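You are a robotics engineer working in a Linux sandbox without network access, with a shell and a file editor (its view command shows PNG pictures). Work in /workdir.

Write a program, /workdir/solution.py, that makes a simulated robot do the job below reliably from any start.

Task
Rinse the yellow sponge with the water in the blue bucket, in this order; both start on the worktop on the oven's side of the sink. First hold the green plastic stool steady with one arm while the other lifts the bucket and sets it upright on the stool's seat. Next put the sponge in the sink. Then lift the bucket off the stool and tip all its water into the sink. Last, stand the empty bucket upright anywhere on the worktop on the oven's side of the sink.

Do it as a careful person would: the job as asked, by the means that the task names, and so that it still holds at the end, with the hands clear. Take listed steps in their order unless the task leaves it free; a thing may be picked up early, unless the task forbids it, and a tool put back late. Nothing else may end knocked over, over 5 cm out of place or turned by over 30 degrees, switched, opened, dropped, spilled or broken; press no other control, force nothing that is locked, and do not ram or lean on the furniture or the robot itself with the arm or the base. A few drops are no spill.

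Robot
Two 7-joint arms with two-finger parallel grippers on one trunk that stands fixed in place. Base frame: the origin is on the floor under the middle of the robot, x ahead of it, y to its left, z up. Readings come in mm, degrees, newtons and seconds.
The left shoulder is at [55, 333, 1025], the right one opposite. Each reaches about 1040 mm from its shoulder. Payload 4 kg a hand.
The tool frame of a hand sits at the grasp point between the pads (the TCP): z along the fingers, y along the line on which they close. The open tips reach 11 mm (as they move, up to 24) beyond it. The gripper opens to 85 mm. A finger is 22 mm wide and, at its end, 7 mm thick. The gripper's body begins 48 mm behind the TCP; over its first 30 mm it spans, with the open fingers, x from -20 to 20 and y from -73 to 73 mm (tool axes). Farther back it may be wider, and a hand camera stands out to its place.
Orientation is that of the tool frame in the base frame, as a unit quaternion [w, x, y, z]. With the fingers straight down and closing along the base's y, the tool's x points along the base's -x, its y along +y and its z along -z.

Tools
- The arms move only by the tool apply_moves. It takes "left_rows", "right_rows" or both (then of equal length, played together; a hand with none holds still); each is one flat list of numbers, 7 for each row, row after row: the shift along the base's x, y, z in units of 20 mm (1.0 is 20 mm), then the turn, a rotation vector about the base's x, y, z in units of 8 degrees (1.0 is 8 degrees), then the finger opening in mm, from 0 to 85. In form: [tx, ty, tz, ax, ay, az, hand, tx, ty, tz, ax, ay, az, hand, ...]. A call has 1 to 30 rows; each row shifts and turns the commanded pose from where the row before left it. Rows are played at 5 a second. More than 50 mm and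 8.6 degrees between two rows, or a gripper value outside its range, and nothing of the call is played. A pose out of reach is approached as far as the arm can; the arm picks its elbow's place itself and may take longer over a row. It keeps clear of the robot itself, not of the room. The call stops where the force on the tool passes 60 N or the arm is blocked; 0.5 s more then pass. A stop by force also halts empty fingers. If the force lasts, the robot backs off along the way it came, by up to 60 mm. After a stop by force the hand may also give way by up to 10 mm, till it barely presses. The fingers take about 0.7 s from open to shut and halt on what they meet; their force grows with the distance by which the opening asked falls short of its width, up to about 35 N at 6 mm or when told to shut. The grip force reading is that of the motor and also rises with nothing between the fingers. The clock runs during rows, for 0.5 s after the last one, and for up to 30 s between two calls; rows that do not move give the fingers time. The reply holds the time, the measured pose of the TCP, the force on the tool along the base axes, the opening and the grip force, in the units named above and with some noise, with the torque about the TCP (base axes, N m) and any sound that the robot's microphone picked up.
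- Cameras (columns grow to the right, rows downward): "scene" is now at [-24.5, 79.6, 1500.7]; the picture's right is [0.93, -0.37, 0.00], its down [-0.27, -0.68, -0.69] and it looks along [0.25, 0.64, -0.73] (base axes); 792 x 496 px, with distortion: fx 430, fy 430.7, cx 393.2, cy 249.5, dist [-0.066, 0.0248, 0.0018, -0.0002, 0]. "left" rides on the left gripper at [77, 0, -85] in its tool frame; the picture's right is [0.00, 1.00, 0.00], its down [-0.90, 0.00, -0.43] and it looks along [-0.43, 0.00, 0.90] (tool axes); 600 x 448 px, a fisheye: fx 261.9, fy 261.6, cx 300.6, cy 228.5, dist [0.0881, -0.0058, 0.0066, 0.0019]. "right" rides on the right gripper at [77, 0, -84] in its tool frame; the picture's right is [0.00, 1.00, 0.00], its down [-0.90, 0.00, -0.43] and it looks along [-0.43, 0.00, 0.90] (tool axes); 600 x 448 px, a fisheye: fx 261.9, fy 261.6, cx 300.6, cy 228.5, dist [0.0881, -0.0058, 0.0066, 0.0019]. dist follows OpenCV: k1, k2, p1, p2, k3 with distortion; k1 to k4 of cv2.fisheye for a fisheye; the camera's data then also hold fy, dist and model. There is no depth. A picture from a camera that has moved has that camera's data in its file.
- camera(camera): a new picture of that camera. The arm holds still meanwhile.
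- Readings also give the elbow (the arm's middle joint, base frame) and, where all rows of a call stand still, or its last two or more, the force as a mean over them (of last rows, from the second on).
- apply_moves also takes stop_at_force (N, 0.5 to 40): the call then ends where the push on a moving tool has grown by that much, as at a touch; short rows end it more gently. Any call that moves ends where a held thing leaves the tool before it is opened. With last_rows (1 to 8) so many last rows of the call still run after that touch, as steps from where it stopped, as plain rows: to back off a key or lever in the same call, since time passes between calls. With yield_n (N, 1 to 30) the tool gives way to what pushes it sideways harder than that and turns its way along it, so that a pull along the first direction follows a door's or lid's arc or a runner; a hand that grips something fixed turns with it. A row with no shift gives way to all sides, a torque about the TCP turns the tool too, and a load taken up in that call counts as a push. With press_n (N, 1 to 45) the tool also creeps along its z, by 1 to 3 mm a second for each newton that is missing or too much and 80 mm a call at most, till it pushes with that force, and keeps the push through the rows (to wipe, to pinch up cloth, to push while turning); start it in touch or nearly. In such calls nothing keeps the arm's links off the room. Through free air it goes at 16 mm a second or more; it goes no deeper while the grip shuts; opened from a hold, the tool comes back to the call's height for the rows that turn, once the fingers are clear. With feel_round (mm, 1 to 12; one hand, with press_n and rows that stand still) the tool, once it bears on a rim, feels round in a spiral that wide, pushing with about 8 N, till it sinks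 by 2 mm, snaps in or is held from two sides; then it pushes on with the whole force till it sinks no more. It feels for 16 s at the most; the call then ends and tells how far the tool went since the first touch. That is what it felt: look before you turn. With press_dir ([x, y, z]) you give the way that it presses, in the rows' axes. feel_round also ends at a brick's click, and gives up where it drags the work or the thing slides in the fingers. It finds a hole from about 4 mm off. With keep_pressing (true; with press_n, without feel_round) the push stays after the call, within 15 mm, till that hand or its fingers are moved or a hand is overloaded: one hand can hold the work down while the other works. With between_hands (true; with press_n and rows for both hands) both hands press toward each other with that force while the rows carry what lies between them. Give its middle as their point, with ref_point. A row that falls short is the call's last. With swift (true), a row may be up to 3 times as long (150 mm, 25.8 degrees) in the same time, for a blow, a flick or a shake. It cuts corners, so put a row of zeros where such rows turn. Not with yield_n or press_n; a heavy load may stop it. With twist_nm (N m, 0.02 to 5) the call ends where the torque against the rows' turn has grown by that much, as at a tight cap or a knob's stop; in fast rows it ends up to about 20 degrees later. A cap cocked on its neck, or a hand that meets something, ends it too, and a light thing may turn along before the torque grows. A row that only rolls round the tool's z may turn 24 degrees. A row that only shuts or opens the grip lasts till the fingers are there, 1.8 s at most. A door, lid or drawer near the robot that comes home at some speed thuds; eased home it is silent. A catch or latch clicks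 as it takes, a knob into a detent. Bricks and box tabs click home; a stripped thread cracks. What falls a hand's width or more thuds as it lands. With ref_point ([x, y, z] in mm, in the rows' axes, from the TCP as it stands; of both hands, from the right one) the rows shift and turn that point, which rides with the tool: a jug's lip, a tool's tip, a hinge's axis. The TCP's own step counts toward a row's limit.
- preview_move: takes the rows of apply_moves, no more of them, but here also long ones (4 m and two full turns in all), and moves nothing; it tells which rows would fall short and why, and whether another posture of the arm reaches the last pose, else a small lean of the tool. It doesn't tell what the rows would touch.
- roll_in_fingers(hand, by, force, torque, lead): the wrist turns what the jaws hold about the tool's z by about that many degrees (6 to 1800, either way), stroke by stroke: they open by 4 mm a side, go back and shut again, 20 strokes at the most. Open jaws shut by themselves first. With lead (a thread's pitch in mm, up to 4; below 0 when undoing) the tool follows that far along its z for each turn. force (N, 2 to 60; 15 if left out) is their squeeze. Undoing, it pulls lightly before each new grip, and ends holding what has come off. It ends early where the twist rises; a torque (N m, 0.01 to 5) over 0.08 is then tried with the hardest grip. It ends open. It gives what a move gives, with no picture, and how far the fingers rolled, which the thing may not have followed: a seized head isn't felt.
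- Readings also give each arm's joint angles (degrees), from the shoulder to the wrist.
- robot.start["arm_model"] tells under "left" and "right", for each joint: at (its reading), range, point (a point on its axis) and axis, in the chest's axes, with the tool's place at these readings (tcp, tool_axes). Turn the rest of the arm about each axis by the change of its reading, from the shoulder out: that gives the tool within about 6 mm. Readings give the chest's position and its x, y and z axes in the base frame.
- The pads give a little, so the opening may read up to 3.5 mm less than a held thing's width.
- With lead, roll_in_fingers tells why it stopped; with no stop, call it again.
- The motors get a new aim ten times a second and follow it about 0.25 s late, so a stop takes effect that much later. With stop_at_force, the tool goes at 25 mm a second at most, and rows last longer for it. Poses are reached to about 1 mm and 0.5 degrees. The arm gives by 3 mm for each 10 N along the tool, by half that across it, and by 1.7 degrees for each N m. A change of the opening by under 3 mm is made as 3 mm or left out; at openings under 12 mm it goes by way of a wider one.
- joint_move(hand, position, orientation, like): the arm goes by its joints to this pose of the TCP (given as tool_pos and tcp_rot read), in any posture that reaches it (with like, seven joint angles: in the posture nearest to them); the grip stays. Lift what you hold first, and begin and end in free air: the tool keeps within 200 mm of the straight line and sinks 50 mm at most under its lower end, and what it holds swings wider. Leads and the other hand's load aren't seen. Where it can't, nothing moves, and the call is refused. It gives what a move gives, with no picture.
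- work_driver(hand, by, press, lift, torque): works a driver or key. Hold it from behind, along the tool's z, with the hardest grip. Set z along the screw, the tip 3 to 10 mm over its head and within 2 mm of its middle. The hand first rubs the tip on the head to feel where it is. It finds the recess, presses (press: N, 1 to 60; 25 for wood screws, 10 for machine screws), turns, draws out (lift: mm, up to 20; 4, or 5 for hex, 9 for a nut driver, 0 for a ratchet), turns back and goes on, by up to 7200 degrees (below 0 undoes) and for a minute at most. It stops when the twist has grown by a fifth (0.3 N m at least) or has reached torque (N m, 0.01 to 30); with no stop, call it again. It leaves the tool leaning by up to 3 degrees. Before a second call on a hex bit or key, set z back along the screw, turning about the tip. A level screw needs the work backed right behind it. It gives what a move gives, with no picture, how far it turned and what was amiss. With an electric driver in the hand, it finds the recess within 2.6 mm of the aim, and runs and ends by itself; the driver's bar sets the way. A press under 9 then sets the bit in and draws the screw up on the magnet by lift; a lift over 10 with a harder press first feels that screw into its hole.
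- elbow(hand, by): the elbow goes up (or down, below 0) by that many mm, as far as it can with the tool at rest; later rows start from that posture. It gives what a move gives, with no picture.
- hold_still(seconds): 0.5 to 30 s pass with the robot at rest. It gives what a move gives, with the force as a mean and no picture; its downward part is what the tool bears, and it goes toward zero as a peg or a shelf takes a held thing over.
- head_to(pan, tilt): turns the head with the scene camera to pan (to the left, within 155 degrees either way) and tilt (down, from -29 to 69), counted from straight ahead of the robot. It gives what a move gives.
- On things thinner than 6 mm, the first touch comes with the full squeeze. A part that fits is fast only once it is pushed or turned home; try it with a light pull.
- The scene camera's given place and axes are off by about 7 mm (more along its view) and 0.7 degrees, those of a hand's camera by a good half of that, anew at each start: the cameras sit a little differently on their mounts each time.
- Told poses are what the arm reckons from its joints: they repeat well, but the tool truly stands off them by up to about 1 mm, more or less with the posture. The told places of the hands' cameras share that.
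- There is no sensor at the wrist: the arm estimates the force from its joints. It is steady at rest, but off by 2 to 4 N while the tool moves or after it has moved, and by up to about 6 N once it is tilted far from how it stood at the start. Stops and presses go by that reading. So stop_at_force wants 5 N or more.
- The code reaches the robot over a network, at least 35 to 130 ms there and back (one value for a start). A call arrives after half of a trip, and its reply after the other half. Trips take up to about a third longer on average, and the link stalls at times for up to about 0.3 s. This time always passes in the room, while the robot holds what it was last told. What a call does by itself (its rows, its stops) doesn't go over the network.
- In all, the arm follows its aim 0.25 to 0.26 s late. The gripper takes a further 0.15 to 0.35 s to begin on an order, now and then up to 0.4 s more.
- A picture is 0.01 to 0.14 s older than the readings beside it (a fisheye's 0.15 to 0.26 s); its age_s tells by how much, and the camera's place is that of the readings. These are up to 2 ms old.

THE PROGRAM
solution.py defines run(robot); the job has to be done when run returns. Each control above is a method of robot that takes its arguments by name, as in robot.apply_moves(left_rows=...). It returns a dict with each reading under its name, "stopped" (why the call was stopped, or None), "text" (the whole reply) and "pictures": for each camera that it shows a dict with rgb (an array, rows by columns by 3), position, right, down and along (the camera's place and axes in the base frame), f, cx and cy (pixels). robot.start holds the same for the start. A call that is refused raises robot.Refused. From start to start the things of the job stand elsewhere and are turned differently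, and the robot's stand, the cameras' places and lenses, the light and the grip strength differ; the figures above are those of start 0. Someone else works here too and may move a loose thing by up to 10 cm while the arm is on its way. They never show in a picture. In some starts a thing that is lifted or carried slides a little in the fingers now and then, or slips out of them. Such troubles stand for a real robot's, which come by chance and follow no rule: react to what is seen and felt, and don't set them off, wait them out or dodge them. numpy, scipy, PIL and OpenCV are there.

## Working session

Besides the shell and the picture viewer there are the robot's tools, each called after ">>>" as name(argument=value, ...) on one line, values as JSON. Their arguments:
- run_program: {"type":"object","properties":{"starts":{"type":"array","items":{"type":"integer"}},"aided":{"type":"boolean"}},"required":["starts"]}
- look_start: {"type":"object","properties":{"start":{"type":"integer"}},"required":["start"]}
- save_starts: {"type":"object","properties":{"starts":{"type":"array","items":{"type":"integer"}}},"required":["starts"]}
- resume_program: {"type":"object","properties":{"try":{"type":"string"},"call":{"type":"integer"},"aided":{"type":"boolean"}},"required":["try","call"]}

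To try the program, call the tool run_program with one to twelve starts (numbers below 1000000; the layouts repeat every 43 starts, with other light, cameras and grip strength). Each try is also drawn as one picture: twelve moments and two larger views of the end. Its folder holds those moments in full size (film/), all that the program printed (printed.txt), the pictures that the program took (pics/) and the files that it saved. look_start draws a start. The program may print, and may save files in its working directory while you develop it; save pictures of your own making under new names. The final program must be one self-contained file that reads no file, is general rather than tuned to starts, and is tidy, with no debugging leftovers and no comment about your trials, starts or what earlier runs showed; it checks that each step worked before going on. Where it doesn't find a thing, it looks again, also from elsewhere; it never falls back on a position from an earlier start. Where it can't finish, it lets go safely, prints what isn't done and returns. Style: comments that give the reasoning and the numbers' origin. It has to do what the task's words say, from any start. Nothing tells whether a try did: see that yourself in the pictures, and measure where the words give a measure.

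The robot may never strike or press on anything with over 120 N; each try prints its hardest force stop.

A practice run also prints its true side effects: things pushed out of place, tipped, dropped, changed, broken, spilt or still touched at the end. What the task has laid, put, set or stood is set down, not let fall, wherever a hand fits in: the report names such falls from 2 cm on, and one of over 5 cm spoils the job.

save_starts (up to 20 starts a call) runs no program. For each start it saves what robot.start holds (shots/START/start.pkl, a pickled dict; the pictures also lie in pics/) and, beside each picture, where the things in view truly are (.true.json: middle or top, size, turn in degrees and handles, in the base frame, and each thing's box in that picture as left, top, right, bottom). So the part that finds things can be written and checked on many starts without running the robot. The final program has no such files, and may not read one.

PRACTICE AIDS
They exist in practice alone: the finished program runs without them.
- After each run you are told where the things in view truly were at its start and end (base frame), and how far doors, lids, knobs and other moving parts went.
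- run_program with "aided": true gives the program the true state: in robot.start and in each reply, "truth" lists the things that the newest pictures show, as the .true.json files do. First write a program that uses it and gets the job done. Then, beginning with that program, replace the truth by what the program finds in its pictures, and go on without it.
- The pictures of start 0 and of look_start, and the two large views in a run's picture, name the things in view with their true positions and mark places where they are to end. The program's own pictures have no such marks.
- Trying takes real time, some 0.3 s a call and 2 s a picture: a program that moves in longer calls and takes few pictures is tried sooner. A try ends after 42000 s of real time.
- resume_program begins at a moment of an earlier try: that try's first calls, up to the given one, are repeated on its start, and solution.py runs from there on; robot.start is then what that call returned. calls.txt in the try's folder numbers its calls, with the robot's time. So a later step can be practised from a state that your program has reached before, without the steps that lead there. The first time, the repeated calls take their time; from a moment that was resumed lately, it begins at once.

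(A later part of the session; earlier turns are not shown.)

```bash
cd /workdir && cat src/00*.py src/10_arms.py src/20_room.py src/30_search.py
```

```text
from collections import namedtuple
from dataclasses import dataclass, replace

import numpy as np
import cv2
from scipy import ndimage
from scipy.optimize import least_squares, minimize
from scipy.spatial.transform import Rotation

# ----------------------------------------------------------------------------
# Small geometry helpers. Lengths are in mm and angles in radians; all of them
# work on stacks of vectors or matrices.
# ----------------------------------------------------------------------------
DEG = np.pi / 180
UP = np.array([0.0, 0.0, 1.0])


def turn(axis, angle):
    """Rotation matrices about the x (0), y (1) or z (2) axis."""
    i, j = (axis + 1) % 3, (axis + 2) % 3
    R = np.zeros(np.shape(angle) + (3, 3))
    R[..., axis, axis] = 1
    R[..., i, i] = R[..., j, j] = np.cos(angle)
    R[..., j, i] = np.sin(angle)
    R[..., i, j] = -R[..., j, i]
    return R


def rot_y(angle):
    return turn(1, angle)


def rot_z(angle):
    return turn(2, angle)


def inverse(R):
    return np.swapaxes(R, -1, -2)


def apply(R, v):
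    return (R @ np.asarray(v, float)[..., None])[..., 0]


def length(v):
    return np.sqrt(np.einsum("...i,...i", v, v))


def unit(v):
    v = np.asarray(v, float)
    return v / np.maximum(length(v), 1e-9)[..., None]


def wrap(angle, period=2 * np.pi):
    return (angle + period / 2) % period - period / 2


def vec(x, y, z):
    return np.stack(np.broadcast_arrays(x, y, z), -1).astype(float)


def ring(radius, z, count):
    a = np.arange(count) * 2 * np.pi / count
    return vec(radius * np.cos(a), radius * np.sin(a), z)


def lattice(*axes):
    return np.stack(np.meshgrid(*axes), -1).reshape(-1, len(axes))


def axes_from(z, x):
    """The frame with this z axis whose x axis lies nearest to the given one."""
    z = unit(z)
    x = unit(x - z * np.sum(x * z, -1, keepdims=True))
    return np.stack([x, np.cross(z, x), z], -1)


# ----------------------------------------------------------------------------
# The arms. Link lengths, offsets and ranges are those of
# robot.start["arm_model"], turned back to the zero posture.
# ----------------------------------------------------------------------------
UPPER_ARM, FOREARM, HAND = 420.8, 314.4, 309.5
Q_LOW = np.array([-175, -126, -175, 2, -175, -117, -175]) * DEG
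Q_HIGH = np.array([175, 126, 175, 145, 175, 117, 175]) * DEG
HALF_TURN = np.diag([-1.0, -1.0, 1.0])

# Spheres that cover the links, as seen in the cameras: (distance along the
# link, radius) for the arm and (x, y, z, radius) in the tool frame for the hand.
UPPER_SPHERES = np.array([[90, 60], [150, 52], [210, 48], [270, 52], [335, 60], [421, 70]], float)
FORE_SPHERES = np.array([[75, 58], [130, 48], [180, 42], [225, 42], [265, 48], [314, 55]], float)
HAND_SPHERES = np.array([
    [0, 0, -262, 48], [0, 0, -220, 41], [0, 0, -180, 41], [0, 0, -140, 44], [0, 0, -100, 42],
    [55, 26, -158, 26], [55, -26, -158, 26], [78, 0, -95, 25], [48, 0, -105, 22], [-45, 0, -100, 22],
], float)
HAND_PART, FINGER_PART = slice(12, 22), slice(22, 30)       # in the list of Arm.spheres


def finger_spheres(opening):
    """Pads, links and knuckles; the tips advance by 13 mm as the jaws shut."""
    half, ahead = opening / 2, 13 * (1 - (opening / 85) ** 2)
    one = np.array([[0, half + 5, ahead + 1, 11], [0, half + 7, ahead - 18, 13],
                    [0, 0.85 * half + 19, ahead - 42, 20], [0, 0.45 * half + 33, -70, 24]])
    return np.concatenate([one, one * [1, -1, 1, 1]])


class Arm:
    """Kinematics of one arm; the two are mirror images of each other."""

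    def __init__(self, name):
        self.name = name
        self.side = s = 1 if name == "left" else -1
        self.shoulder = np.array([60.0, 330.0 * s, 1024.8])
        self.signs = np.array([-s, 1, s, 1, s, 1, s])

    def links(self, q):
        """Upper-arm, forearm and tool axes, then elbow, wrist and TCP."""
        a = q * self.signs
        upper = rot_z(a[..., 0]) @ rot_y(a[..., 1])
        twisted = upper @ rot_z(a[..., 2])
        fore = twisted @ rot_y(a[..., 3])
        tool = fore @ rot_z(a[..., 4]) @ rot_y(a[..., 5]) @ rot_z(a[..., 6] + np.pi)
        elbow = self.shoulder + 11.8 * self.side * upper[..., 1] + UPPER_ARM * upper[..., 2]
        wrist = elbow - 12.8 * self.side * twisted[..., 1] + FOREARM * fore[..., 2]
        return upper, fore, tool, elbow, wrist, wrist + HAND * tool[..., 2]

    def pose(self, q):
        links = self.links(q)
        return links[5], links[2]

    def _wrist_angles(self, fore, R, flip):
        M = inverse(fore) @ R @ HALF_TURN
        return (np.arctan2(flip * M[..., 1, 2], flip * M[..., 0, 2]),
                flip * np.arccos(np.clip(M[..., 2, 2], -1, 1)),
                np.arctan2(flip * M[..., 2, 1], -flip * M[..., 2, 0]))

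    def with_tool_axes(self, q, R):
        """The same shoulder and elbow, with the wrist bent to give the tool these axes."""
        out = q.copy()
        angles = self._wrist_angles(self.links(q)[1], R, np.where(q[..., 5] < 0, -1, 1))
        out[..., 4:] = np.stack(angles, -1) * self.signs[4:]
        return out

    def solve(self, p, R, swivel, shoulder_flip, wrist_flip):
        """Joints for a tool pose; out of reach, the arm stretches towards it.

        swivel turns the elbow about the shoulder-wrist line (0 is elbow up).
        The 12 mm link offsets are worked in by iteration.
        """
        wrist, offset = p - HAND * R[..., 2], 0.0
        for _ in range(4):
            span = wrist - self.shoulder - offset
            dist = length(span)
            n = span / dist[..., None]
            top = unit(UP - n * n[..., 2:])
            out = top * np.cos(swivel)[..., None] + np.cross(n, top) * np.sin(swivel)[..., None]
            c = np.clip((UPPER_ARM ** 2 + dist ** 2 - FOREARM ** 2) / (2 * UPPER_ARM * dist), -1, 1)
            u = n * c[..., None] + out * np.sqrt(1 - c * c)[..., None]
            a1 = np.arctan2(shoulder_flip * u[..., 1], shoulder_flip * u[..., 0])
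            a2 = shoulder_flip * np.arccos(np.clip(u[..., 2], -1, 1))
            upper = rot_z(a1) @ rot_y(a2)
            f = apply(inverse(upper), unit(span - UPPER_ARM * u))
            a3, a4 = np.arctan2(f[..., 1], f[..., 0]), np.arccos(np.clip(f[..., 2], -1, 1))
            twisted = upper @ rot_z(a3)
            offset = self.side * (11.8 * upper[..., 1] - 12.8 * twisted[..., 1])
        q = np.stack([a1, a2, a3, a4, *self._wrist_angles(twisted @ rot_y(a4), R, wrist_flip)], -1)
        return q * self.signs

    def swivel(self, q):
        upper, fore = self.links(q)[:2]
        n = unit(UPPER_ARM * upper[..., 2] + FOREARM * fore[..., 2])
        top = unit(UP - n * n[..., 2:])
        return np.arctan2(np.sum(upper[..., 2] * np.cross(n, top), -1), np.sum(upper[..., 2] * top, -1))

    def like(self, q, p, R):
        """Joints for this tool pose in the same kind of posture as q."""
        return self.solve(p, R, self.swivel(q), np.where(q[..., 1] < 0, -1, 1), np.where(q[..., 5] < 0, -1, 1))

    def spheres(self, q, opening):
        """Centres and radii: 6 on the upper arm, 6 on the forearm, 10 on the hand, 8 on the fingers."""
        upper, fore, tool, elbow, _, tcp = self.links(q)
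        hand = np.concatenate([HAND_SPHERES, finger_spheres(opening)])
        centres = np.concatenate([
            self.shoulder + 6 * self.side * upper[..., None, :, 1] + UPPER_SPHERES[:, :1] * upper[..., None, :, 2],
            elbow[..., None, :] + FORE_SPHERES[:, :1] * fore[..., None, :, 2]
            - 12.8 * self.side * fore[..., None, :, 1],
            tcp[..., None, :] + hand[:, :3] @ inverse(tool)], -2)
        return centres, np.concatenate([UPPER_SPHERES[:, 1], FORE_SPHERES[:, 1], hand[:, 3]])


def joint_room(q):
    return np.minimum(q - Q_LOW, Q_HIGH - q).min(-1)


ARMS = {name: Arm(name) for name in ("left", "right")}


def other_arm(arm):
    return ARMS["left" if arm.name == "right" else "right"]


# ----------------------------------------------------------------------------
# Shapes of the things, measured in rectified camera pictures. Where they stand
# is found anew in every run.
# ----------------------------------------------------------------------------
WORKTOP_Z, SINK_FLOOR_Z, SEAT_Z = 910.0, 740.0, 450.0
SINK_HALF = np.array([222.0, 176.0])            # the bowl's opening
BUCKET_HEIGHT, RIM_RADIUS, BASE_RADIUS = 265.0, 141.0, 100.0
SEAT_HALF = 143.0
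SPONGE_SIZE = np.array([90.0, 60.0, 30.0])


def leg_half_width(z):
    """Half the stool's width over its splayed legs, at height z."""
    return 178 - 0.092 * z


def with_radius(points, radius):
    return np.c_[points, np.full(len(points), float(radius))]


# The bucket as spheres, from the middle of its base. The top ring takes in the bail.
BUCKET_TOP = np.concatenate([with_radius(ring(127, 245, 24), 25), with_radius(ring(72, 195, 10), 60)])
BUCKET_SPHERES = np.concatenate([BUCKET_TOP, [[0, 0, 130, 118]], with_radius(ring(62, 55, 9), 48),
                                 with_radius(ring(88, 12, 16), 15)])


class Place:
    """A position and a heading on the floor plan."""

    def __init__(self, x, y, yaw=0.0):
        self.origin, self.yaw = np.array([x, y, 0.0]), float(yaw)
        self.axes = rot_z(self.yaw)

    def to_base(self, points):
        return np.asarray(points, float) @ self.axes.T + self.origin

    def to_local(self, points):
        return (points - self.origin) @ self.axes

    def gap(self, other):
        return float(length(self.origin - other.origin))


def boxes(*rows):
    """Rows of (low corner, high corner, rounding radius)."""
    return np.array([[*low, *high, radius] for low, high, radius in rows], float)


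ROBOT_BOXES = boxes(
    ((-80, -457, 690), (160, 457, 740), 0),         # mounting plate
    ((0, 0, 0), (0, 0, 640), 90),                   # column
    ((-200, -200, 0), (200, 200, 140), 0),          # its foot
    ((-55, 0, 740), (-55, 0, 1420), 28),            # mast
    ((-45, 0, 1520), (-45, 0, 1540), 100))          # head, at any pan

# The kitchen's frame: origin under the middle of the sink, x to the right along
# the worktop, y towards the wall.
COUNTER_BOXES = boxes(
    ((-963, -299, 0), (-222, 400, 913), 0), ((222, -299, 0), (1240, 400, 913), 0),      # round the sink
    ((-222, -299, 0), (222, -176, 913), 0), ((-222, 176, 0), (222, 400, 913), 0),
    ((-222, -176, 0), (222, 176, 740), 0), ((-963, -317, 875), (1240, -280, 913), 0),   # its floor, front edge
    ((-800, -332, 330), (-560, -280, 835), 0), ((-60, -332, 540), (60, -280, 740), 0),  # handles
    ((650, -332, 650), (1240, -280, 850), 0))
KITCHEN_BOXES = boxes(
    ((-2500, 298, 0), (2500, 900, 2500), 0), ((1240, -2500, 0), (2000, 900, 2500), 0),  # walls
    ((-2500, -2500, -100), (2500, 900, 0), 0), ((850, -900, 0), (1240, -300, 450), 0),  # floor, bin
    ((-2500, -2500, 0), (2500, -1560, 2500), 0),    # table, chairs and rack across the room
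    ((-2000, -520, 0), (-1010, 400, 1310), 0),      # oven with its handles
    ((270, 80, 1350), (1300, 400, 1650), 0), ((340, 130, 1190), (430, 400, 1350), 0),   # shelf, bracket
    ((440, -260, 910), (1240, 400, 980), 0), ((440, 30, 910), (1240, 400, 1180), 0),    # things right of the sink
    ((-963, -30, 910), (-680, 400, 1030), 0), ((-963, -303, 910), (-720, 400, 935), 0),  # bowl, scale
    ((-10, 225, 910), (65, 245, 1050), 22))         # tap body and lever
_arc = np.linspace(0, np.pi, 13)
TAP_SPHERES = with_radius(np.concatenate([
    vec(0, 235, np.arange(1060, 1160, 25)), vec(0, 140 + 95 * np.cos(_arc), 1160 + 95 * np.sin(_arc)),
    [[0, 45, 1142]]]), 18)
STOOL_BOXES = boxes(((-128, -128, 350), (128, 128, 432), 18), ((-145, -145, 200), (145, 145, 330), 15),
                    ((-165, -165, 0), (165, 165, 190), 15))
ANY_STOOL = boxes(((-2000, -2000, 0), (2000, 2000, SEAT_Z), 0))
ANY_BUCKET = boxes(((-800, -370, WORKTOP_Z), (-230, 290, WORKTOP_Z + BUCKET_HEIGHT), 0))
ORIGIN = Place(0, 0)


class Solid:
    """An obstacle: rounded boxes and spheres in the frame of a Place."""

    def __init__(self, place, box_rows=(), spheres=None):
        self.place, self.boxes, self.spheres = place, np.float32(box_rows), spheres

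    def distance(self, points):
        p = self.place.to_local(points).reshape(-1, 3).astype(np.float32)
        best = np.full(len(p), 1e4, np.float32)
        x, y, z = np.ascontiguousarray(p.T)
        for x0, y0, z0, x1, y1, z1, radius in self.boxes:
            d2 = (x - x.clip(x0, x1)) ** 2 + (y - y.clip(y0, y1)) ** 2 + (z - z.clip(z0, z1)) ** 2
            np.minimum(best, np.sqrt(d2) - radius, out=best)
        if self.spheres is not None:
            c, r = np.float32(self.spheres[:, :3]), np.float32(self.spheres[:, 3:])
            d2 = (c * c).sum(1)[:, None] - 2 * c @ p.T + (p * p).sum(1)
            np.minimum(best, (np.sqrt(np.abs(d2)) - r).min(0), out=best)
        return best.reshape(points.shape[:-1])


def arm_base(arm):
    x, y, z = arm.shoulder
    return Solid(ORIGIN, boxes(((x, y, 740), (x, y, z - 40), 50), ((x, y, z), (x, y, z), 66)))


def arm_solid(arm, q, opening):
    if q is None:
        return arm_base(arm)
    centres, radii = arm.spheres(q, opening)
    return Solid(ORIGIN, arm_base(arm).boxes, np.c_[centres, radii])


def standing_bucket(place, z):
    rows = [with_radius(ring(126, z + 240, 30), 28), with_radius(ring(70, z + 205, 10), 62),
            with_radius(ring(60, z + 150, 12), 68), with_radius(ring(55, z + 55, 10), 55)]
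    return Solid(place, spheres=np.concatenate(rows))


@dataclass
class Scene:
    """What is known of the room, and how the arms stand. A thing not yet found is None."""
    q: dict
    opening: dict
    kitchen: Place = None
    stool: Place = None
    sponge: Place = None        # its heading runs along its length
    bucket: Place = None        # its heading points at the resting bail
    stool_z: float = 0.0
    sponge_z: float = WORKTOP_Z
    bucket_z: float = WORKTOP_Z
    reserved: np.ndarray = None     # spheres round space that is to be kept free

    def height(self, name):
        """Of what the thing stands on."""
        return getattr(self, name + "_z")

    def put(self, name, place, z):
        setattr(self, name, place)
        setattr(self, name + "_z", z)

    def with_arm(self, arm, q, opening=85):
        """A copy in which the arm stands otherwise, or with q None is out of the way."""
        return replace(self, q={**self.q, arm.name: q}, opening={**self.opening, arm.name: opening})

    def robot_spheres(self):
        """Both arms with their stands and the plate, to blank them out of pictures."""
        rows = [with_radius(vec(*lattice((-30, 40, 110), np.arange(-410, 411, 41)).T, 715), 58)]
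        for name, arm in ARMS.items():
            rows.append(np.column_stack(arm.spheres(self.q[name], self.opening[name])))
            rows.append(with_radius(arm.shoulder - np.arange(0, 280, 40)[:, None] * UP, 60))
        return np.concatenate(rows)

    def solids(self, arm):
        """Everything that this arm could hit, by name."""
        other = other_arm(arm)
        solids = {"robot": Solid(ORIGIN, ROBOT_BOXES), "counter": Solid(self.kitchen, COUNTER_BOXES),
                  "kitchen": Solid(self.kitchen, KITCHEN_BOXES, TAP_SPHERES),
                  "arm": arm_solid(other, self.q[other.name], self.opening[other.name])}
        # Till a thing is found, all the space where it might stand counts as taken.
        solids["stool"] = Solid(self.stool, STOOL_BOXES) if self.stool else Solid(ORIGIN, ANY_STOOL)
        solids["bucket"] = (standing_bucket(self.bucket, self.bucket_z) if self.bucket
                            else Solid(self.kitchen, ANY_BUCKET))
        if self.reserved is not None:
            solids["reserved"] = Solid(ORIGIN, spheres=self.reserved)
        return solids


class Mover:
    """One arm, with what it holds, among obstacles: tells how much room a posture has.

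    load: spheres in the tool frame. without: solids left out. near: solids that the fingers
    may touch, each with the mm by which the rest of the hand may come closer than to others.
    level: the direction in the tool frame that has to keep pointing up.
    """
    MM_PER_RADIAN = 5 / DEG             # a joint 6 degrees from its end counts like 30 mm of room
    LEVEL_SLACK = 15 * DEG              # which leaves the load 8 degrees of sway at 35 mm of room

    def __init__(self, scene, arm, opening, load=None, without=(), near=None, level=None):
        self.arm, self.opening, self.load, self.near, self.level = arm, opening, load, near or {}, level
        self.solids = {name: solid for name, solid in scene.solids(arm).items() if name not in without}
        self.base = arm_base(arm)

    def room(self, q):
        flat = q.reshape(-1, 7)
        parts = [self._room(flat[i:i + 400]) for i in range(0, len(flat), 400)]
        return np.concatenate(parts or [[]]).reshape(q.shape[:-1])

    def spheres(self, q):
        centres, radii = self.arm.spheres(q, self.opening)
        if self.load is None:
            return centres, radii
        # Heights are known much better than places, so a load may pass 15 mm lower.
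        p, R = self.arm.pose(q)
        load = p[..., None, :] + self.load[:, :3] @ inverse(R) + 15 * UP
        return np.concatenate([centres, load], -2), np.r_[radii, self.load[:, 3]]

    def swept(self, path):
        """Spheres round the space that the arm and its load take at these postures."""
        centres, radii = self.spheres(np.array(path))
        return np.c_[centres.reshape(-1, 3), np.tile(radii, len(path))]

    def _room(self, q):
        centres, radii = self.spheres(q)
        room = joint_room(q) * self.MM_PER_RADIAN
        if self.level is not None:
            sway = np.arccos(np.clip(self.arm.pose(q)[1][:, 2] @ self.level, -1, 1))
            room = np.minimum(room, (self.LEVEL_SLACK - sway) * self.MM_PER_RADIAN)
        for name, solid in self.solids.items():
            gaps = solid.distance(centres) - radii
            if name in self.near:
                gaps[:, HAND_PART] += self.near[name]
                gaps[:, FINGER_PART] = np.inf
            room = np.minimum(room, gaps.min(1))
        room = np.minimum(room, (self.base.distance(centres[:, 6:]) - radii[6:]).min(1))
        # The hand against its own upper arm, and the load against the forearm too.
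        for own, first in ((slice(0, 5), HAND_PART.start + 1), (slice(5, 11), FINGER_PART.stop)):
            if first < len(radii):
                gaps = length(centres[:, own, None] - centres[:, None, first:]) - radii[own, None] - radii[first:]
                room = np.minimum(room, gaps.min((1, 2)))
        return room

    def levelled(self, q):
        """The postures with the wrist bent so that the load hangs as it should."""
        if self.level is None:
            return q
        R = self.arm.pose(q)[1]
        up = apply(R, self.level)
        back = unit(np.cross(up, UP)) * np.arccos(np.clip(up[..., 2:], -1, 1))
        return self.arm.with_tool_axes(q, Rotation.from_rotvec(back).as_matrix() @ R)


# ----------------------------------------------------------------------------
# Searching: strokes (short runs of tool poses) and routes (ways between them).
# ----------------------------------------------------------------------------
PLENTY = 40.0       # mm of room that covers the errors of sight (15) and of the spheres (10) well
RANDOM = np.random.default_rng(0)
LEVERS = np.array([800, 800, 500, 550, 300, 350, 200.0])    # mm that the hand sweeps for a radian of each joint

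Stroke = namedtuple("Stroke", "score room q p R")


def between(x, low, high):
    return low + (high - low) * x


def either(x):
    return np.where(x < 0.5, -1.0, 1.0)


def sweep(a, b):
    """About how far the arm moves between two postures, in mm."""
    return length((a - b) * LEVERS)


def find_strokes(shape, dims, movers, wrist_flip=None, samples=1500, rounds=3, plenty=PLENTY):
    """The best unlike strokes of a family, best first, by a shrinking random search.

    shape maps rows of dims numbers in 0..1 to (positions, axes, cost), with a pose for each
    mover. Four more numbers choose the posture. The score is the room, up to plenty, less the cost.
    """
    arm = movers[0].arm

    def evaluate(x, floor):
        p, R, cost = shape(x[:, :dims])
        swivel = between(x[:, -4:-3], -2.2, 2.2) + between(x[:, -3:-2], -0.3, 0.3) * np.linspace(0, 1, len(movers))
        flip = either(x[:, -1:]) if wrist_flip is None else wrist_flip
        q = arm.solve(p, R, swivel, either(x[:, -2:-1]), flip)
        # Reach to spare leaves room for corrections; a jump between poses betrays a singularity.
        spare = UPPER_ARM + FOREARM - length(p - HAND * R[..., 2] - arm.shoulder).max(1)
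        jump = np.abs(np.diff(q, axis=1)).max((1, 2), initial=0)
        room = np.minimum(joint_room(q).min(1), 50 * DEG - jump) * Mover.MM_PER_RADIAN
        room = np.minimum(np.minimum(room, 3 * spare), plenty)
        cost = cost + 2 * np.abs(swivel[:, 0]) + 3 * np.abs(swivel[:, -1] - swivel[:, 0])
        alive = np.argsort(cost - room)[:len(x) // 3]
        for k, mover in enumerate(movers):
            alive = alive[(room - cost)[alive] > floor]
            room[alive] = np.minimum(room[alive], mover.room(q[alive, k]))
        return [a[alive] for a in (x, room - cost, room, q, p, R)]

    pool = evaluate(RANDOM.random((samples, dims + 4)), -150)
    for k in range(rounds + 1):
        best = unlike(pool[3][:, 0], pool[1], 12)
        pool = [a[best] for a in pool]
        if k == rounds or not best or pool[1][0] < -120 * 0.6 ** k:
            break
        parents = pool[0][RANDOM.integers(len(best), size=samples // 4)]
        x = np.clip(parents + RANDOM.normal(size=parents.shape) * max(0.05 * 0.6 ** k, 0.004), 0, 1)
        pool = [np.concatenate(pair) for pair in zip(pool, evaluate(x, pool[1][-1] - 1))]
    return [Stroke(*row) for row in zip(*pool[1:]) if row[1] > 0]


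def unlike(postures, scores, count):
    """Indices of the best postures that lie well apart."""
    left, chosen = np.argsort(-scores), []
    while len(left) and len(chosen) < count:
        chosen.append(left[0])
        left = left[sweep(postures[left], postures[left[0]]) > 300]
    return chosen


class Router:
    """Ways in joint space between two postures: two random trees, then short cuts."""
    STEP, GRAIN = 260.0, 22.0       # mm of sweep: a tree's edge, and the spacing of the checks

    def __init__(self, mover, start, goal, need):
        self.mover, self.ends, self.need = mover, np.array([start, goal]), need
        self.end_room = mover.room(self.ends)

    def passes(self, q):
        """Close to a cramped end, less room will do."""
        eased = self.end_room - 3 + 0.04 * np.maximum(sweep(q[..., None, :], self.ends) - 60, 0)
        return self.mover.room(q) >= np.minimum(self.need, eased.min(-1))

    def clear(self, a, b):
        steps = int(np.max(sweep(a, b)) / self.GRAIN) + 2
        return self.passes(np.linspace(a, b, steps)[1:]).all(0)

    def find(self, rounds):
        if self.clear(*self.ends):
            return list(self.ends)
        trees = [(end[None], np.array([-1])) for end in self.ends]
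        for k in range(2 * rounds):
            (nodes, parents), others = trees[k % 2], trees[1 - k % 2][0]
            aims = np.concatenate([others[-4:], self._samples(nodes, 20)])
            nearest = sweep(aims[:, None], nodes).argmin(1)
            a = nodes[nearest]
            part = np.minimum(1, self.STEP * RANDOM.uniform(0.3, 1, len(a)) / np.maximum(sweep(a, aims), 1))
            b = self.mover.levelled(a + (aims - a) * part[:, None])
            good = np.flatnonzero((sweep(a, b) < 1.5 * self.STEP) & self.passes(b))
            if len(good):
                good = good[self.clear(a[good], b[good])]
            if not len(good):
                continue
            trees[k % 2] = np.concatenate([nodes, b[good]]), np.r_[parents, nearest[good]]
            gaps = sweep(b[good, None], others)
            mine, theirs = np.unravel_index(gaps.argmin(), gaps.shape)
            bridge = self._bridge(b[good[mine]], others[theirs])
            if bridge is not None:
                path = self._branch(trees[k % 2], len(nodes) + mine)[::-1] + bridge
                path += self._branch(trees[1 - k % 2], theirs)
                return self._shortened(path[::-1] if k % 2 else path)
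        return None

    def _samples(self, nodes, count):
        """A third each: anywhere, about the straight way, and about the tree."""
        n = count // 3
        anywhere = RANDOM.uniform(Q_LOW, Q_HIGH, (n, 7))
        along = between(RANDOM.random((n, 1)), *self.ends) + RANDOM.normal(0, 0.6, (n, 7))
        about = nodes[RANDOM.integers(len(nodes), size=n)] + RANDOM.normal(0, 0.3, (n, 7))
        return np.concatenate([anywhere, along, about])

    def _bridge(self, a, b):
        """The postures between a and b on a straight, levelled way, or None if it is blocked."""
        way = np.linspace(a, b, int(sweep(a, b) / self.STEP) + 2)
        if len(way) > 2:
            way[1:-1] = self.mover.levelled(way[1:-1])
        if sweep(way[1:], way[:-1]).max() < 2 * self.STEP and self.passes(way).all() \
                and self.clear(way[:-1], way[1:]).all():
            return list(way[1:-1])
        return None

    @staticmethod
    def _branch(tree, index):
        path = []
        while index >= 0:
            path.append(tree[0][index])
            index = tree[1][index]
        return path

    def _shortened(self, path):
        for _ in range(40):
            i, j = np.sort(RANDOM.choice(len(path), 2, replace=False))
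            bridge = self._bridge(path[i], path[j]) if j > i + 1 else None
            if bridge is not None:
                path = path[:i + 1] + bridge + path[j:]
        kept = [0]
        while kept[-1] < len(path) - 1:
            i = kept[-1]
            kept.append(next(j for j in range(len(path) - 1, i, -1) if j == i + 1 or self.clear(path[i], path[j])))
        return [path[i] for i in kept]


def find_route(mover, start, goal, needs=(35, 20), known=None, rounds=60):
    """Postures from start to goal with as much of the needed room as can be had, or None.

    known: a route found earlier from close by.
    """
    if known is not None:
        path = np.array([start, *known[1:]])
        if Router(mover, start, goal, 18).clear(path[:-1], path[1:]).all():
            return list(path)
    for need in needs:
        path = Router(mover, start, goal, need).find(rounds)
        if path:
            return path
    return Nonecat: 'src/00*.py': No such file or directory
```

```bash
cd /workdir && cat src/40_plans.py
```

```text
# ----------------------------------------------------------------------------
# Plans for the steps of the job.
# ----------------------------------------------------------------------------
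def stack_poses(poses):
    """A list of (positions, axes), one for each stage, as two arrays with the stages on axis 1."""
    count = max(len(np.atleast_2d(p)) for p, _ in poses)
    return (np.stack([np.broadcast_to(p, (count, 3)) for p, _ in poses], 1),
            np.stack([np.broadcast_to(R, (count, 3, 3)) for _, R in poses], 1))


Chain = namedtuple("Chain", "score arm grip strokes joins")


def find_chains(scene, arm, grips, families, joins, good=28):
    """Ways to do a stroke of each family with one grip, best first.

    joins: the stage of each stroke at which it joins the carrying. The search ends early once
    a few chains score as good.
    """
    chains = []
    for grip in grips:
        for wrist_flip in (1, -1):
            found = [((), 0.0)]
            for k, family in enumerate(families):
                strokes = family(scene, arm, grip, wrist_flip)[:6]
                found = [(chain + (s,), way + (sweep(chain[-1].q[joins[k - 1]], s.q[joins[k]]) if k else 0))
                         for chain, way in found for s in strokes]
                if not found:
                    break
            scored = [Chain(0.7 * min(s.score for s in chain) + 0.3 * np.mean([s.score for s in chain])
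                            - 0.003 * way - grip.cost, arm, grip, chain, joins) for chain, way in found]
            chains += best_first(scored)[:3]
        if sum(chain.score > good for chain in chains) >= 4:
            break
    return best_first(chains)


def best_first(options):
    return sorted(options, key=lambda option: -option.score)


def nearest_arms(point):
    return sorted(ARMS.values(), key=lambda arm: length(arm.shoulder - point))


def carry_routes(scene, chain):
    """The routes from each stroke of the chain to the next, or None."""
    mover, routes = chain.grip.carrier(scene, chain.arm), []
    stops = [stroke.q[join] for stroke, join in zip(chain.strokes, chain.joins)]
    for start, goal in zip(stops, stops[1:]):
        routes.append(find_route(mover, start, goal))
        if routes[-1] is None:
            return None
    return routes


def routed(scene, chains, alone=False):
    """Those of the chains that have routes, each with them. alone: the other arm will make way."""
    for chain in chains[:8]:
        routes = carry_routes(scene.with_arm(other_arm(chain.arm), None) if alone else scene, chain)
        if routes:
            yield chain, routes


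def chain_space(scene, chain, routes):
    """Spheres round all the space that the arm and its load will take."""
    postures = [np.linspace(a, b, int(sweep(a, b) / 150) + 2) for route in routes for a, b in zip(route, route[1:])]
    return chain.grip.carrier(scene, chain.arm).swept(np.concatenate(postures + [s.q for s in chain.strokes]))


# --- Holding the stool -------------------------------------------------------
def leg_grips(scene, arm):
    """Strokes that take a leg between the jaws, one finger through the side of the stool."""
    def shape(x):
        leg = np.minimum(x[:, 0] * 8, 7.9).astype(int)
        face, side = rot_z(scene.stool.yaw + leg // 2 * np.pi / 2), leg % 2 * 2 - 1
        height, pitch = between(x[:, 1], 265, 305), between(x[:, 2], 20, 62) * DEG
        half = leg_half_width(height)
        p = scene.stool.origin + apply(face, vec(half - 10, side * (half - 24), height))
        R = axes_from(apply(face, vec(-np.cos(pitch), 0, -np.sin(pitch))), either(x[:, 3:4]) * UP)
        return (*stack_poses([(p - 110 * R[..., 2], R), (p - 50 * R[..., 2], R), (p, R)]), 0.0)

    free, close = Mover(scene, arm, 85), Mover(scene, arm, 85, near={"stool": 20})
    return find_strokes(shape, 4, [free, close, close], samples=6000, rounds=4)


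def seat_presses(scene, arm):
    """Strokes that put the shut fingertips on the seat's margin, clear of the bucket to come."""
    def shape(x):
        along = (x[:, 0] * 4 % 1 * 2 - 1) * (SEAT_HALF - 22)
        side = rot_z(scene.stool.yaw + np.floor(x[:, 0] * 4) * np.pi / 2)
        tip = scene.stool.origin + apply(side, vec(SEAT_HALF - 22, along, SEAT_Z + 5))
        heading, pitch = between(x[:, 1], -4, 4), between(x[:, 2], 20, 80) * DEG
        z = vec(np.cos(heading) * np.cos(pitch), np.sin(heading) * np.cos(pitch), -np.sin(pitch))
        R = axes_from(z, UP) @ rot_z(between(x[:, 3], -4, 4))
        p = tip - 20 * z
        return (*stack_poses([(p + 30 * UP - 15 * z, R), (p, R)]), 0.05 * (SEAT_HALF - np.abs(along)))

    mover = Mover(scene, arm, 0, near={"stool": 15})
    return find_strokes(shape, 4, [mover, mover], samples=30000, rounds=8)


# --- The bucket --------------------------------------------------------------
CARRY_TILT = 30 * DEG
CARRY_SAG = 6 * DEG         # what the jaws give under the hanging bucket: from 0 to 10 degrees
FAR_FOOT = np.array([2 - BASE_RADIUS, 0, 0])
FAR_LIP = np.array([-RIM_RADIUS, 0, BUCKET_HEIGHT])


class RimGrip:
    """A pinch on the bucket's wall, 30 mm under the rim.

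    The bucket's frame has its origin in the middle of the base and x towards the pinch. Upright,
    a full bucket (13 N at 135 mm) would pry the jaws open. So it is rolled up on the far edge of
    its foot and carried tilted by CARRY_TILT, nearly as it hangs; the water runs only from 70
    degrees on. The hand may lean along the rim, and flip turns it by half a turn.
    """
    WALL = unit([-0.12, 0, -1])

    def __init__(self, lean, flip):
        self.cost = 6 * lean if lean > 0 else -12 * lean      # the other way the camera comes down beside the rim
        self.point = vec(133.5, 0, 235 + max(lean / DEG - 33, 0) / 2)     # past 33 degrees the palm would meet the rim
        self.axes = axes_from(self.WALL, np.array([0.0, flip, 0])) @ rot_y(lean)
        self.level = apply(rot_y(CARRY_TILT), UP) @ self.axes

    def tool(self, point, at, heading, tilt, sag=0.0):
        """The tool pose that brings this point of the bucket to at; the bucket tilts by sag more than the tool."""
        return (at + apply(rot_z(heading) @ rot_y(-tilt - sag), self.point - point),
                rot_z(heading) @ rot_y(-tilt) @ self.axes)

    def load(self, spheres=BUCKET_SPHERES, sag=0.0):
        return np.c_[(spheres[:, :3] - self.point) @ rot_y(sag) @ self.axes, spheres[:, 3]]

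    def poses(self, base, heading, sag=0.0, draw=0.0):
        """Over the rim, pinching, half rolled, rolled, lifted. draw: how far the foot slides towards the hand."""
        foot, slide = base + apply(rot_z(heading), FAR_FOOT), apply(rot_z(heading), vec(draw, 0, 0))
        p, R = self.tool(FAR_FOOT, foot, heading, 0.0)
        return stack_poses([(p - 85 * apply(rot_z(heading), self.WALL), R), (p, R),
                            self.tool(FAR_FOOT, foot + slide / 2, heading, CARRY_TILT / 2, sag / 2),
                            self.tool(FAR_FOOT, foot + slide, heading, CARRY_TILT, sag),
                            self.tool(FAR_FOOT, foot + slide + (52 - sag / DEG) * UP, heading, CARRY_TILT, sag)])

    def movers(self, scene, arm):
        """Those that go with poses(); what the bucket stands on touches only its lower part."""
        bare = Mover(scene, arm, 60, without=["bucket"])
        rolling = Mover(scene, arm, 15, self.load(BUCKET_TOP), without=["bucket"])
        return [bare, Mover(scene, arm, 60, self.load(BUCKET_TOP), without=["bucket"]), rolling, rolling,
                self.carrier(scene, arm)]

    def standing(self, p, R):
        """Where the bucket stands upright if the tool is at this pose; the heading points at the pinch."""
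        B = R @ inverse(self.axes)
        return Place(*(p - B @ self.point)[:2], np.arctan2(B[1, 0], B[0, 0]))

    def carrier(self, scene, arm):
        return Mover(scene, arm, 15, self.load(sag=CARRY_SAG), without=["bucket"], level=self.level)


RIM_GRIPS = [RimGrip(lean * DEG, flip) for lean in (0, 18, 33, 45, -18) for flip in (1, -1)]


def rim_cost(from_bail):
    """The bare half of the rim holds best. The bail's grip lies within 17 degrees and its lugs at 90;
    between them the jaws would take in the wire too, and let the bucket slide when that swings."""
    return np.interp(np.abs(wrap(from_bail)) / DEG, [20, 30, 68, 78, 102, 114, 128], [90, 35, 35, 70, 70, 10, 0])


def bucket_lifts(scene, arm, grip, wrist_flip):
    """Rolling takes the hand 150 mm outwards. Where reach or room is short, the foot is drawn in to make up for it."""
    def shape(x):
        heading, draw = x[:, 0] * 2 * np.pi, 140 * np.maximum(2 * x[:, 1] - 1, 0)
        return (*grip.poses(scene.bucket.origin + scene.bucket_z * UP, heading, draw=draw),
                rim_cost(heading - scene.bucket.yaw) + 0.08 * draw)

    return find_strokes(shape, 2, grip.movers(scene, arm), wrist_flip)


def seat_landings(scene, arm, grip, wrist_flip):
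    """The bucket goes on the middle of the seat, or up to 70 mm off it where the robot is in the way."""
    def shape(x):
        heading = x[:, 0] * 2 * np.pi
        shift = apply(rot_z(x[:, 1] * 2 * np.pi), vec(70 * x[:, 2] ** 2, 0, 0))
        foot = shift + apply(rot_z(heading - scene.stool.yaw), FAR_FOOT)
        cost = 0.25 * length(shift) + 0.3 * np.maximum(np.abs(foot).max(1) - (SEAT_HALF - 40), 0)
        return (*grip.poses(scene.stool.to_base(shift) + SEAT_Z * UP, heading, CARRY_SAG), cost)

    return find_strokes(shape, 3, grip.movers(scene, arm), wrist_flip, rounds=4)


def worktop_landings(scene, arm, grip, wrist_flip):
    """On the bare stretch between the sink's flange and the things at the oven's end."""
    def shape(x):
        spot = vec(between(x[:, 1], -500, -420), between(x[:, 2], -160, 40), WORKTOP_Z)
        return (*grip.poses(scene.kitchen.to_base(spot), x[:, 0] * 2 * np.pi, CARRY_SAG), 0.0)

    return find_strokes(shape, 3, grip.movers(scene, arm), wrist_flip)


# The pour, stage by stage: the tool's tilt, the part of it that the weight of the water takes
# back by prying the jaws, and the TCP's height that keeps the bucket 25 mm off the worktop.
POUR_TILTS = np.array([30, 48, 64, 78, 92, 106]) * DEG
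POUR_SAGS = np.array([0, 0, 8, 13, 11, 0]) * DEG
POUR_HEIGHTS = WORKTOP_Z + np.array([352, 360, 358, 350, 328, 310.0])
POUR_DRY = np.array([1, 0.5, 0, 0, 0, 0])     # how far a stage may hang back: no water runs yet
THROW = 35.0        # mm that the stream flies forward on its way down


def pours(scene, arm, grip, wrist_flip, onto=None):
    """Pours whose stream falls well inside the sink, and on the point onto if there is one.

    The lip stays over one point while the water runs; the bucket may swing round it to spare reach.
    """
    def shape(x):
        lip = scene.kitchen.to_base(vec(*((2 * x[:, 1:3] - 1) * (SINK_HALF - 45)).T, 0))[:, None]
        swing = between(x[:, 3:4], -80, 80) * DEG
        heading = x[:, :1] * 2 * np.pi + swing * np.linspace(-0.6, 0.4, len(POUR_TILTS))
        back = unit((arm.shoulder - lip) * [1, 1, 0]) * (200 * x[:, 4:5] * POUR_DRY)[..., None]
        p = grip.tool(FAR_LIP, lip + back, heading, POUR_TILTS - POUR_SAGS)[0]
        p[..., 2] = POUR_HEIGHTS
        forward = -rot_z(heading[:, POUR_DRY == 0])[..., 0]
        ends = scene.kitchen.to_local(np.stack([lip - 25 * forward, lip + (THROW + 60) * forward]))
        inside = (SINK_HALF - np.abs(ends[..., :2])).min((0, 2, 3))
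        cost = 0.1 * np.maximum(100 - inside, 0) + 2 * np.maximum(50 - inside, 0) + 3 * np.abs(swing[:, 0])
        if onto is not None:
            cost = cost + 0.2 * np.maximum(length((lip[:, 0] + THROW * forward[:, 1] - onto)[:, :2]) - 10, 0)
        return p, grip.tool(FAR_LIP, lip, heading, POUR_TILTS)[1], cost

    movers = [Mover(scene, arm, 15, np.concatenate([grip.load(), grip.load(sag=-1.6 * sag)]) if sag else grip.load(),
                    without=["bucket"]) for sag in POUR_SAGS]
    return find_strokes(shape, 5, movers, wrist_flip, samples=3000, rounds=5)


def stream_point(grip, pour):
    """Where the water of this pour meets the sink's floor."""
    B = pour.R[-1] @ inverse(grip.axes)
    point = pour.p[-1] + B @ (FAR_LIP - grip.point) + THROW * unit(B[:, 2] * [1, 1, 0])
    return vec(point[0], point[1], SINK_FLOOR_Z)


def stool_chains(scene, arm):
    return find_chains(scene, arm, RIM_GRIPS, [bucket_lifts, seat_landings], [-1, -1])


Hold = namedtuple("Hold", "score arm stroke pressing chain")


def stool_holds(scene):
    """Ways to hold the stool that leave the other arm a way to bring the bucket, best first.

    A grip on a leg holds it in all directions, so it counts for more than a press on the seat.
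    """
    holds = []
    for carrier in nearest_arms(scene.bucket.origin + WORKTOP_Z * UP):
        holder = other_arm(carrier)
        alone = scene.with_arm(holder, None).with_arm(carrier, None)
        for chain in stool_chains(alone, carrier)[:6]:
            landing = chain.strokes[1]
            kept_free = replace(alone, bucket=chain.grip.standing(landing.p[1], landing.R[1]), bucket_z=SEAT_Z,
                                reserved=chain.grip.carrier(alone, carrier).swept(landing.q[1:]))
            for family, bonus in ((leg_grips, 25), (seat_presses, 0)):
                for stroke in family(kept_free, holder)[:2]:
                    if carry_routes(alone.with_arm(holder, stroke.q[-1]), chain):
                        score = min(stroke.score, 25) + bonus * min(stroke.room / 15, 1) + 0.5 * chain.score
                        holds.append(Hold(score, holder, stroke, family is seat_presses, chain))
                if holds and best_first(holds)[0].score > 55:
                    return best_first(holds)
    return best_first(holds)


def either_arm(scene, point, search, enough=15):
    """The options of the arm nearer to the point, and of the other too if those are poor."""
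    options = []
    for arm in nearest_arms(point):
        options = best_first(options + search(scene.with_arm(other_arm(arm), None), arm))
        if options and options[0].score > enough:
            break
    return options


def pour_chains(scene, onto=None):
    """Ways to lift the bucket, pour it and stand it on the worktop, best first."""
    families = [bucket_lifts, lambda *args: pours(*args, onto), worktop_landings]
    return either_arm(scene, (scene.bucket.origin + scene.kitchen.origin) / 2,
                      lambda alone, arm: find_chains(alone, arm, RIM_GRIPS, families, [-1, 0, -1], good=22))


# --- The sponge --------------------------------------------------------------
TOOL_DOWN = np.diag([-1.0, 1.0, -1.0])


class SpongeGrip:
    """A grip across the sponge's width, the hand leaning towards one of its ends.

    inset: how far from the middle, towards that end, the fingers take it. The lowest edge of
    the fingertips, which reach 21 mm past the TCP and are 22 mm wide, stays 5 mm over the top.
    """
    OPENING, SQUEEZE = 80, 44       # the 60 mm sponge gives to 46, at 8 N

    def __init__(self, lean, inset):
        self.cost = 6 * lean ** 2 + 0.15 * abs(inset)
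        self.axes = TOOL_DOWN @ rot_y(lean)
        self.point = vec(inset, 0, 5 + 21 * np.cos(lean) + 11 * abs(np.sin(lean)))

    def tool(self, base, heading, tilt):
        """The tool pose for the sponge on base; a tilt stands it on the edge of one end."""
        S = rot_z(heading) @ rot_y(tilt)
        raised = base + SPONGE_SIZE[0] / 2 * np.abs(np.sin(tilt))[..., None] * UP
        return raised + apply(S, self.point), S @ self.axes

    def carrier(self, scene, arm):
        corners = np.array([[x, y, 15] for x in (-30, 0, 30) for y in (-14, 14)])
        return Mover(scene, arm, 50, with_radius((corners - self.point) @ self.axes, 20))


SPONGE_GRIPS = [SpongeGrip(lean * DEG, inset) for lean, inset in
                ((0, 0), (22, 0), (-22, 0), (38, 0), (22, 20), (-22, -20), (40, 20), (54, 10), (66, 20))]


def sponge_picks(scene, arm, grip, wrist_flip):
    """The light sponge turns into line between the jaws, so these may come a little askew."""
    def shape(x):
        skew = 15 * DEG * (2 * x[:, 1] - 1) ** 3
        along = scene.sponge.yaw + (x[:, 0] < 0.5) * np.pi
        p, R = grip.tool(scene.sponge.origin + WORKTOP_Z * UP, along, 0 * along)
        R = rot_z(skew) @ R
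        return (*stack_poses([(p + 60 * UP - 30 * R[..., 2], R), (p, R), (p + 70 * UP, R)]), 60 * np.abs(skew))

    free, close = Mover(scene, arm, grip.OPENING), Mover(scene, arm, grip.OPENING, near={"counter": 22})
    return [s for s in find_strokes(shape, 2, [free, close, free], wrist_flip, samples=900) if s.room > 12]


def sponge_landings(scene, arm, grip, wrist_flip, aim):
    """Strokes that lay the sponge on the sink's floor, close to aim."""
    def shape(x):
        base = scene.kitchen.to_base(vec(*((2 * x[:, :2] - 1) * (SINK_HALF - 65)).T, SINK_FLOOR_Z))
        tilt = 22 * DEG * (2 * x[:, 3] - 1) ** 3
        p, R = grip.tool(base, x[:, 2] * 2 * np.pi, tilt)
        rise = (WORKTOP_Z - SINK_FLOOR_Z + 45) * UP - 100 * x[:, 4:5] * R[..., 2] * [1, 1, 0]
        cost = 0.15 * np.maximum(length(base - aim) - 10, 0) + 30 * np.abs(tilt)
        return (*stack_poses([(p + rise, R), (p + rise / 2, R), (p, R)]), cost)

    free = grip.carrier(scene, arm)
    close = Mover(scene, arm, grip.OPENING, near={"counter": 12})
    return find_strokes(shape, 5, [free, free, close], wrist_flip, samples=3000, rounds=4)


def sponge_chains(scene, aim):
    families = [sponge_picks, lambda *args: sponge_landings(*args, aim)]
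    return either_arm(scene, (scene.sponge.origin + aim) / 2,
                      lambda alone, arm: find_chains(alone, arm, SPONGE_GRIPS, families, [-1, 0]))


Drag = namedtuple("Drag", "score arm stroke")


def sponge_drags(scene):
    """Ways to draw the sponge with the fingertips from the wall or from the edge of reach.

    They bear on its nearer half, so that it also swings into line with the pull.
    """
    def search(alone, arm):
        def shape(x):
            start = scene.sponge.to_base(vec(between(x[:, 0], -25, 25), 0, WORKTOP_Z + SPONGE_SIZE[2]))
            end = scene.kitchen.to_base(vec(between(x[:, 1], -600, -350), between(x[:, 2], -120, 150), start[0, 2]))
            heading, pitch = between(x[:, 3], -4, 4), between(x[:, 4], 20, 85) * DEG
            z = vec(np.cos(heading) * np.cos(pitch), np.sin(heading) * np.cos(pitch), -np.sin(pitch))
            R = axes_from(z, either(x[:, 5:6]) * UP)
            to_tcp = (11 * np.cos(pitch))[:, None] * UP - 24 * z
            gain = length(start - arm.shoulder) - length(end - arm.shoulder)
            leading = np.sum((start - scene.sponge.origin) * unit(end - start), 1)
            cost = 0.2 * np.abs(length(end - start) - 130) + 0.1 * (130 - gain) - 0.3 * leading - 6 * pitch
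            return (*stack_poses([(start + to_tcp + 45 * UP, R), (start + to_tcp, R),
                                  (end + to_tcp, R), (end + to_tcp + 60 * UP, R)]), cost)

        mover = Mover(alone, arm, 0, near={"counter": 22})
        return [Drag(s.score, arm, s) for s in find_strokes(shape, 6, [mover] * 4, samples=15000, rounds=5)]

    return either_arm(scene, scene.sponge.origin, search)


# --- Looking, and making way -------------------------------------------------
CAMERA_PLACE = np.array([77.0, 0, -85])     # in the tool frame


def viewpoints(scene, arm, name, target):
    """Postures in which the hand's camera looks down on a thing, the best first.

    The part of its picture that is free of fingers lies about 13 degrees off the tool's z; from
    270 mm on, the bucket's rim fits into it.
    """
    others = [solid for key, solid in scene.solids(arm).items() if key != name]

    def shape(x):
        heading, elevation = x[:, 0] * 2 * np.pi, between(x[:, 1], 25, 88) * DEG
        out = vec(np.cos(heading) * np.cos(elevation), np.sin(heading) * np.cos(elevation), np.sin(elevation))
        R = axes_from(-out, UP) @ rot_z(x[:, 2] * 2 * np.pi) @ rot_y(between(x[:, 4], 8, 18) * DEG)
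        sight = out * between(x[:, 3:4], 270, 480)
        line = target + np.array([0.4, 0.6, 0.8])[:, None, None] * sight
        hidden = np.maximum(70 - np.min([solid.distance(line) for solid in others], (0, 1)), 0)
        cost = 25 * (np.pi / 2 - elevation) + 0.4 * hidden + 8 * x[:, 3]
        return (target + sight - apply(R, CAMERA_PLACE))[:, None], R[:, None], cost

    strokes = find_strokes(shape, 5, [Mover(scene, arm, 85)], samples=6000, rounds=2, plenty=55)
    return [s.q[0] for s in sorted(strokes, key=lambda s: 0.005 * sweep(s.q[0], scene.q[arm.name]) - s.score)]


def resting_postures(scene, arm):
    """Postures with plenty of room all round, those nearest to the present one first."""
    now, mover = scene.q[arm.name], Mover(scene, arm, scene.opening[arm.name])
    spread = RANDOM.uniform(0.1, 1.5, (4000, 1)) * [1, 0.6, 0.6, 0.6, 0.3, 0.6, 0.2]
    q = np.clip(now + RANDOM.normal(size=spread.shape) * spread, Q_LOW + 15 * DEG, Q_HIGH - 15 * DEG)
    score = np.minimum(mover.room(q), 70) - 0.008 * sweep(q, now)
    return list(q[unlike(q, score, 6)])
```

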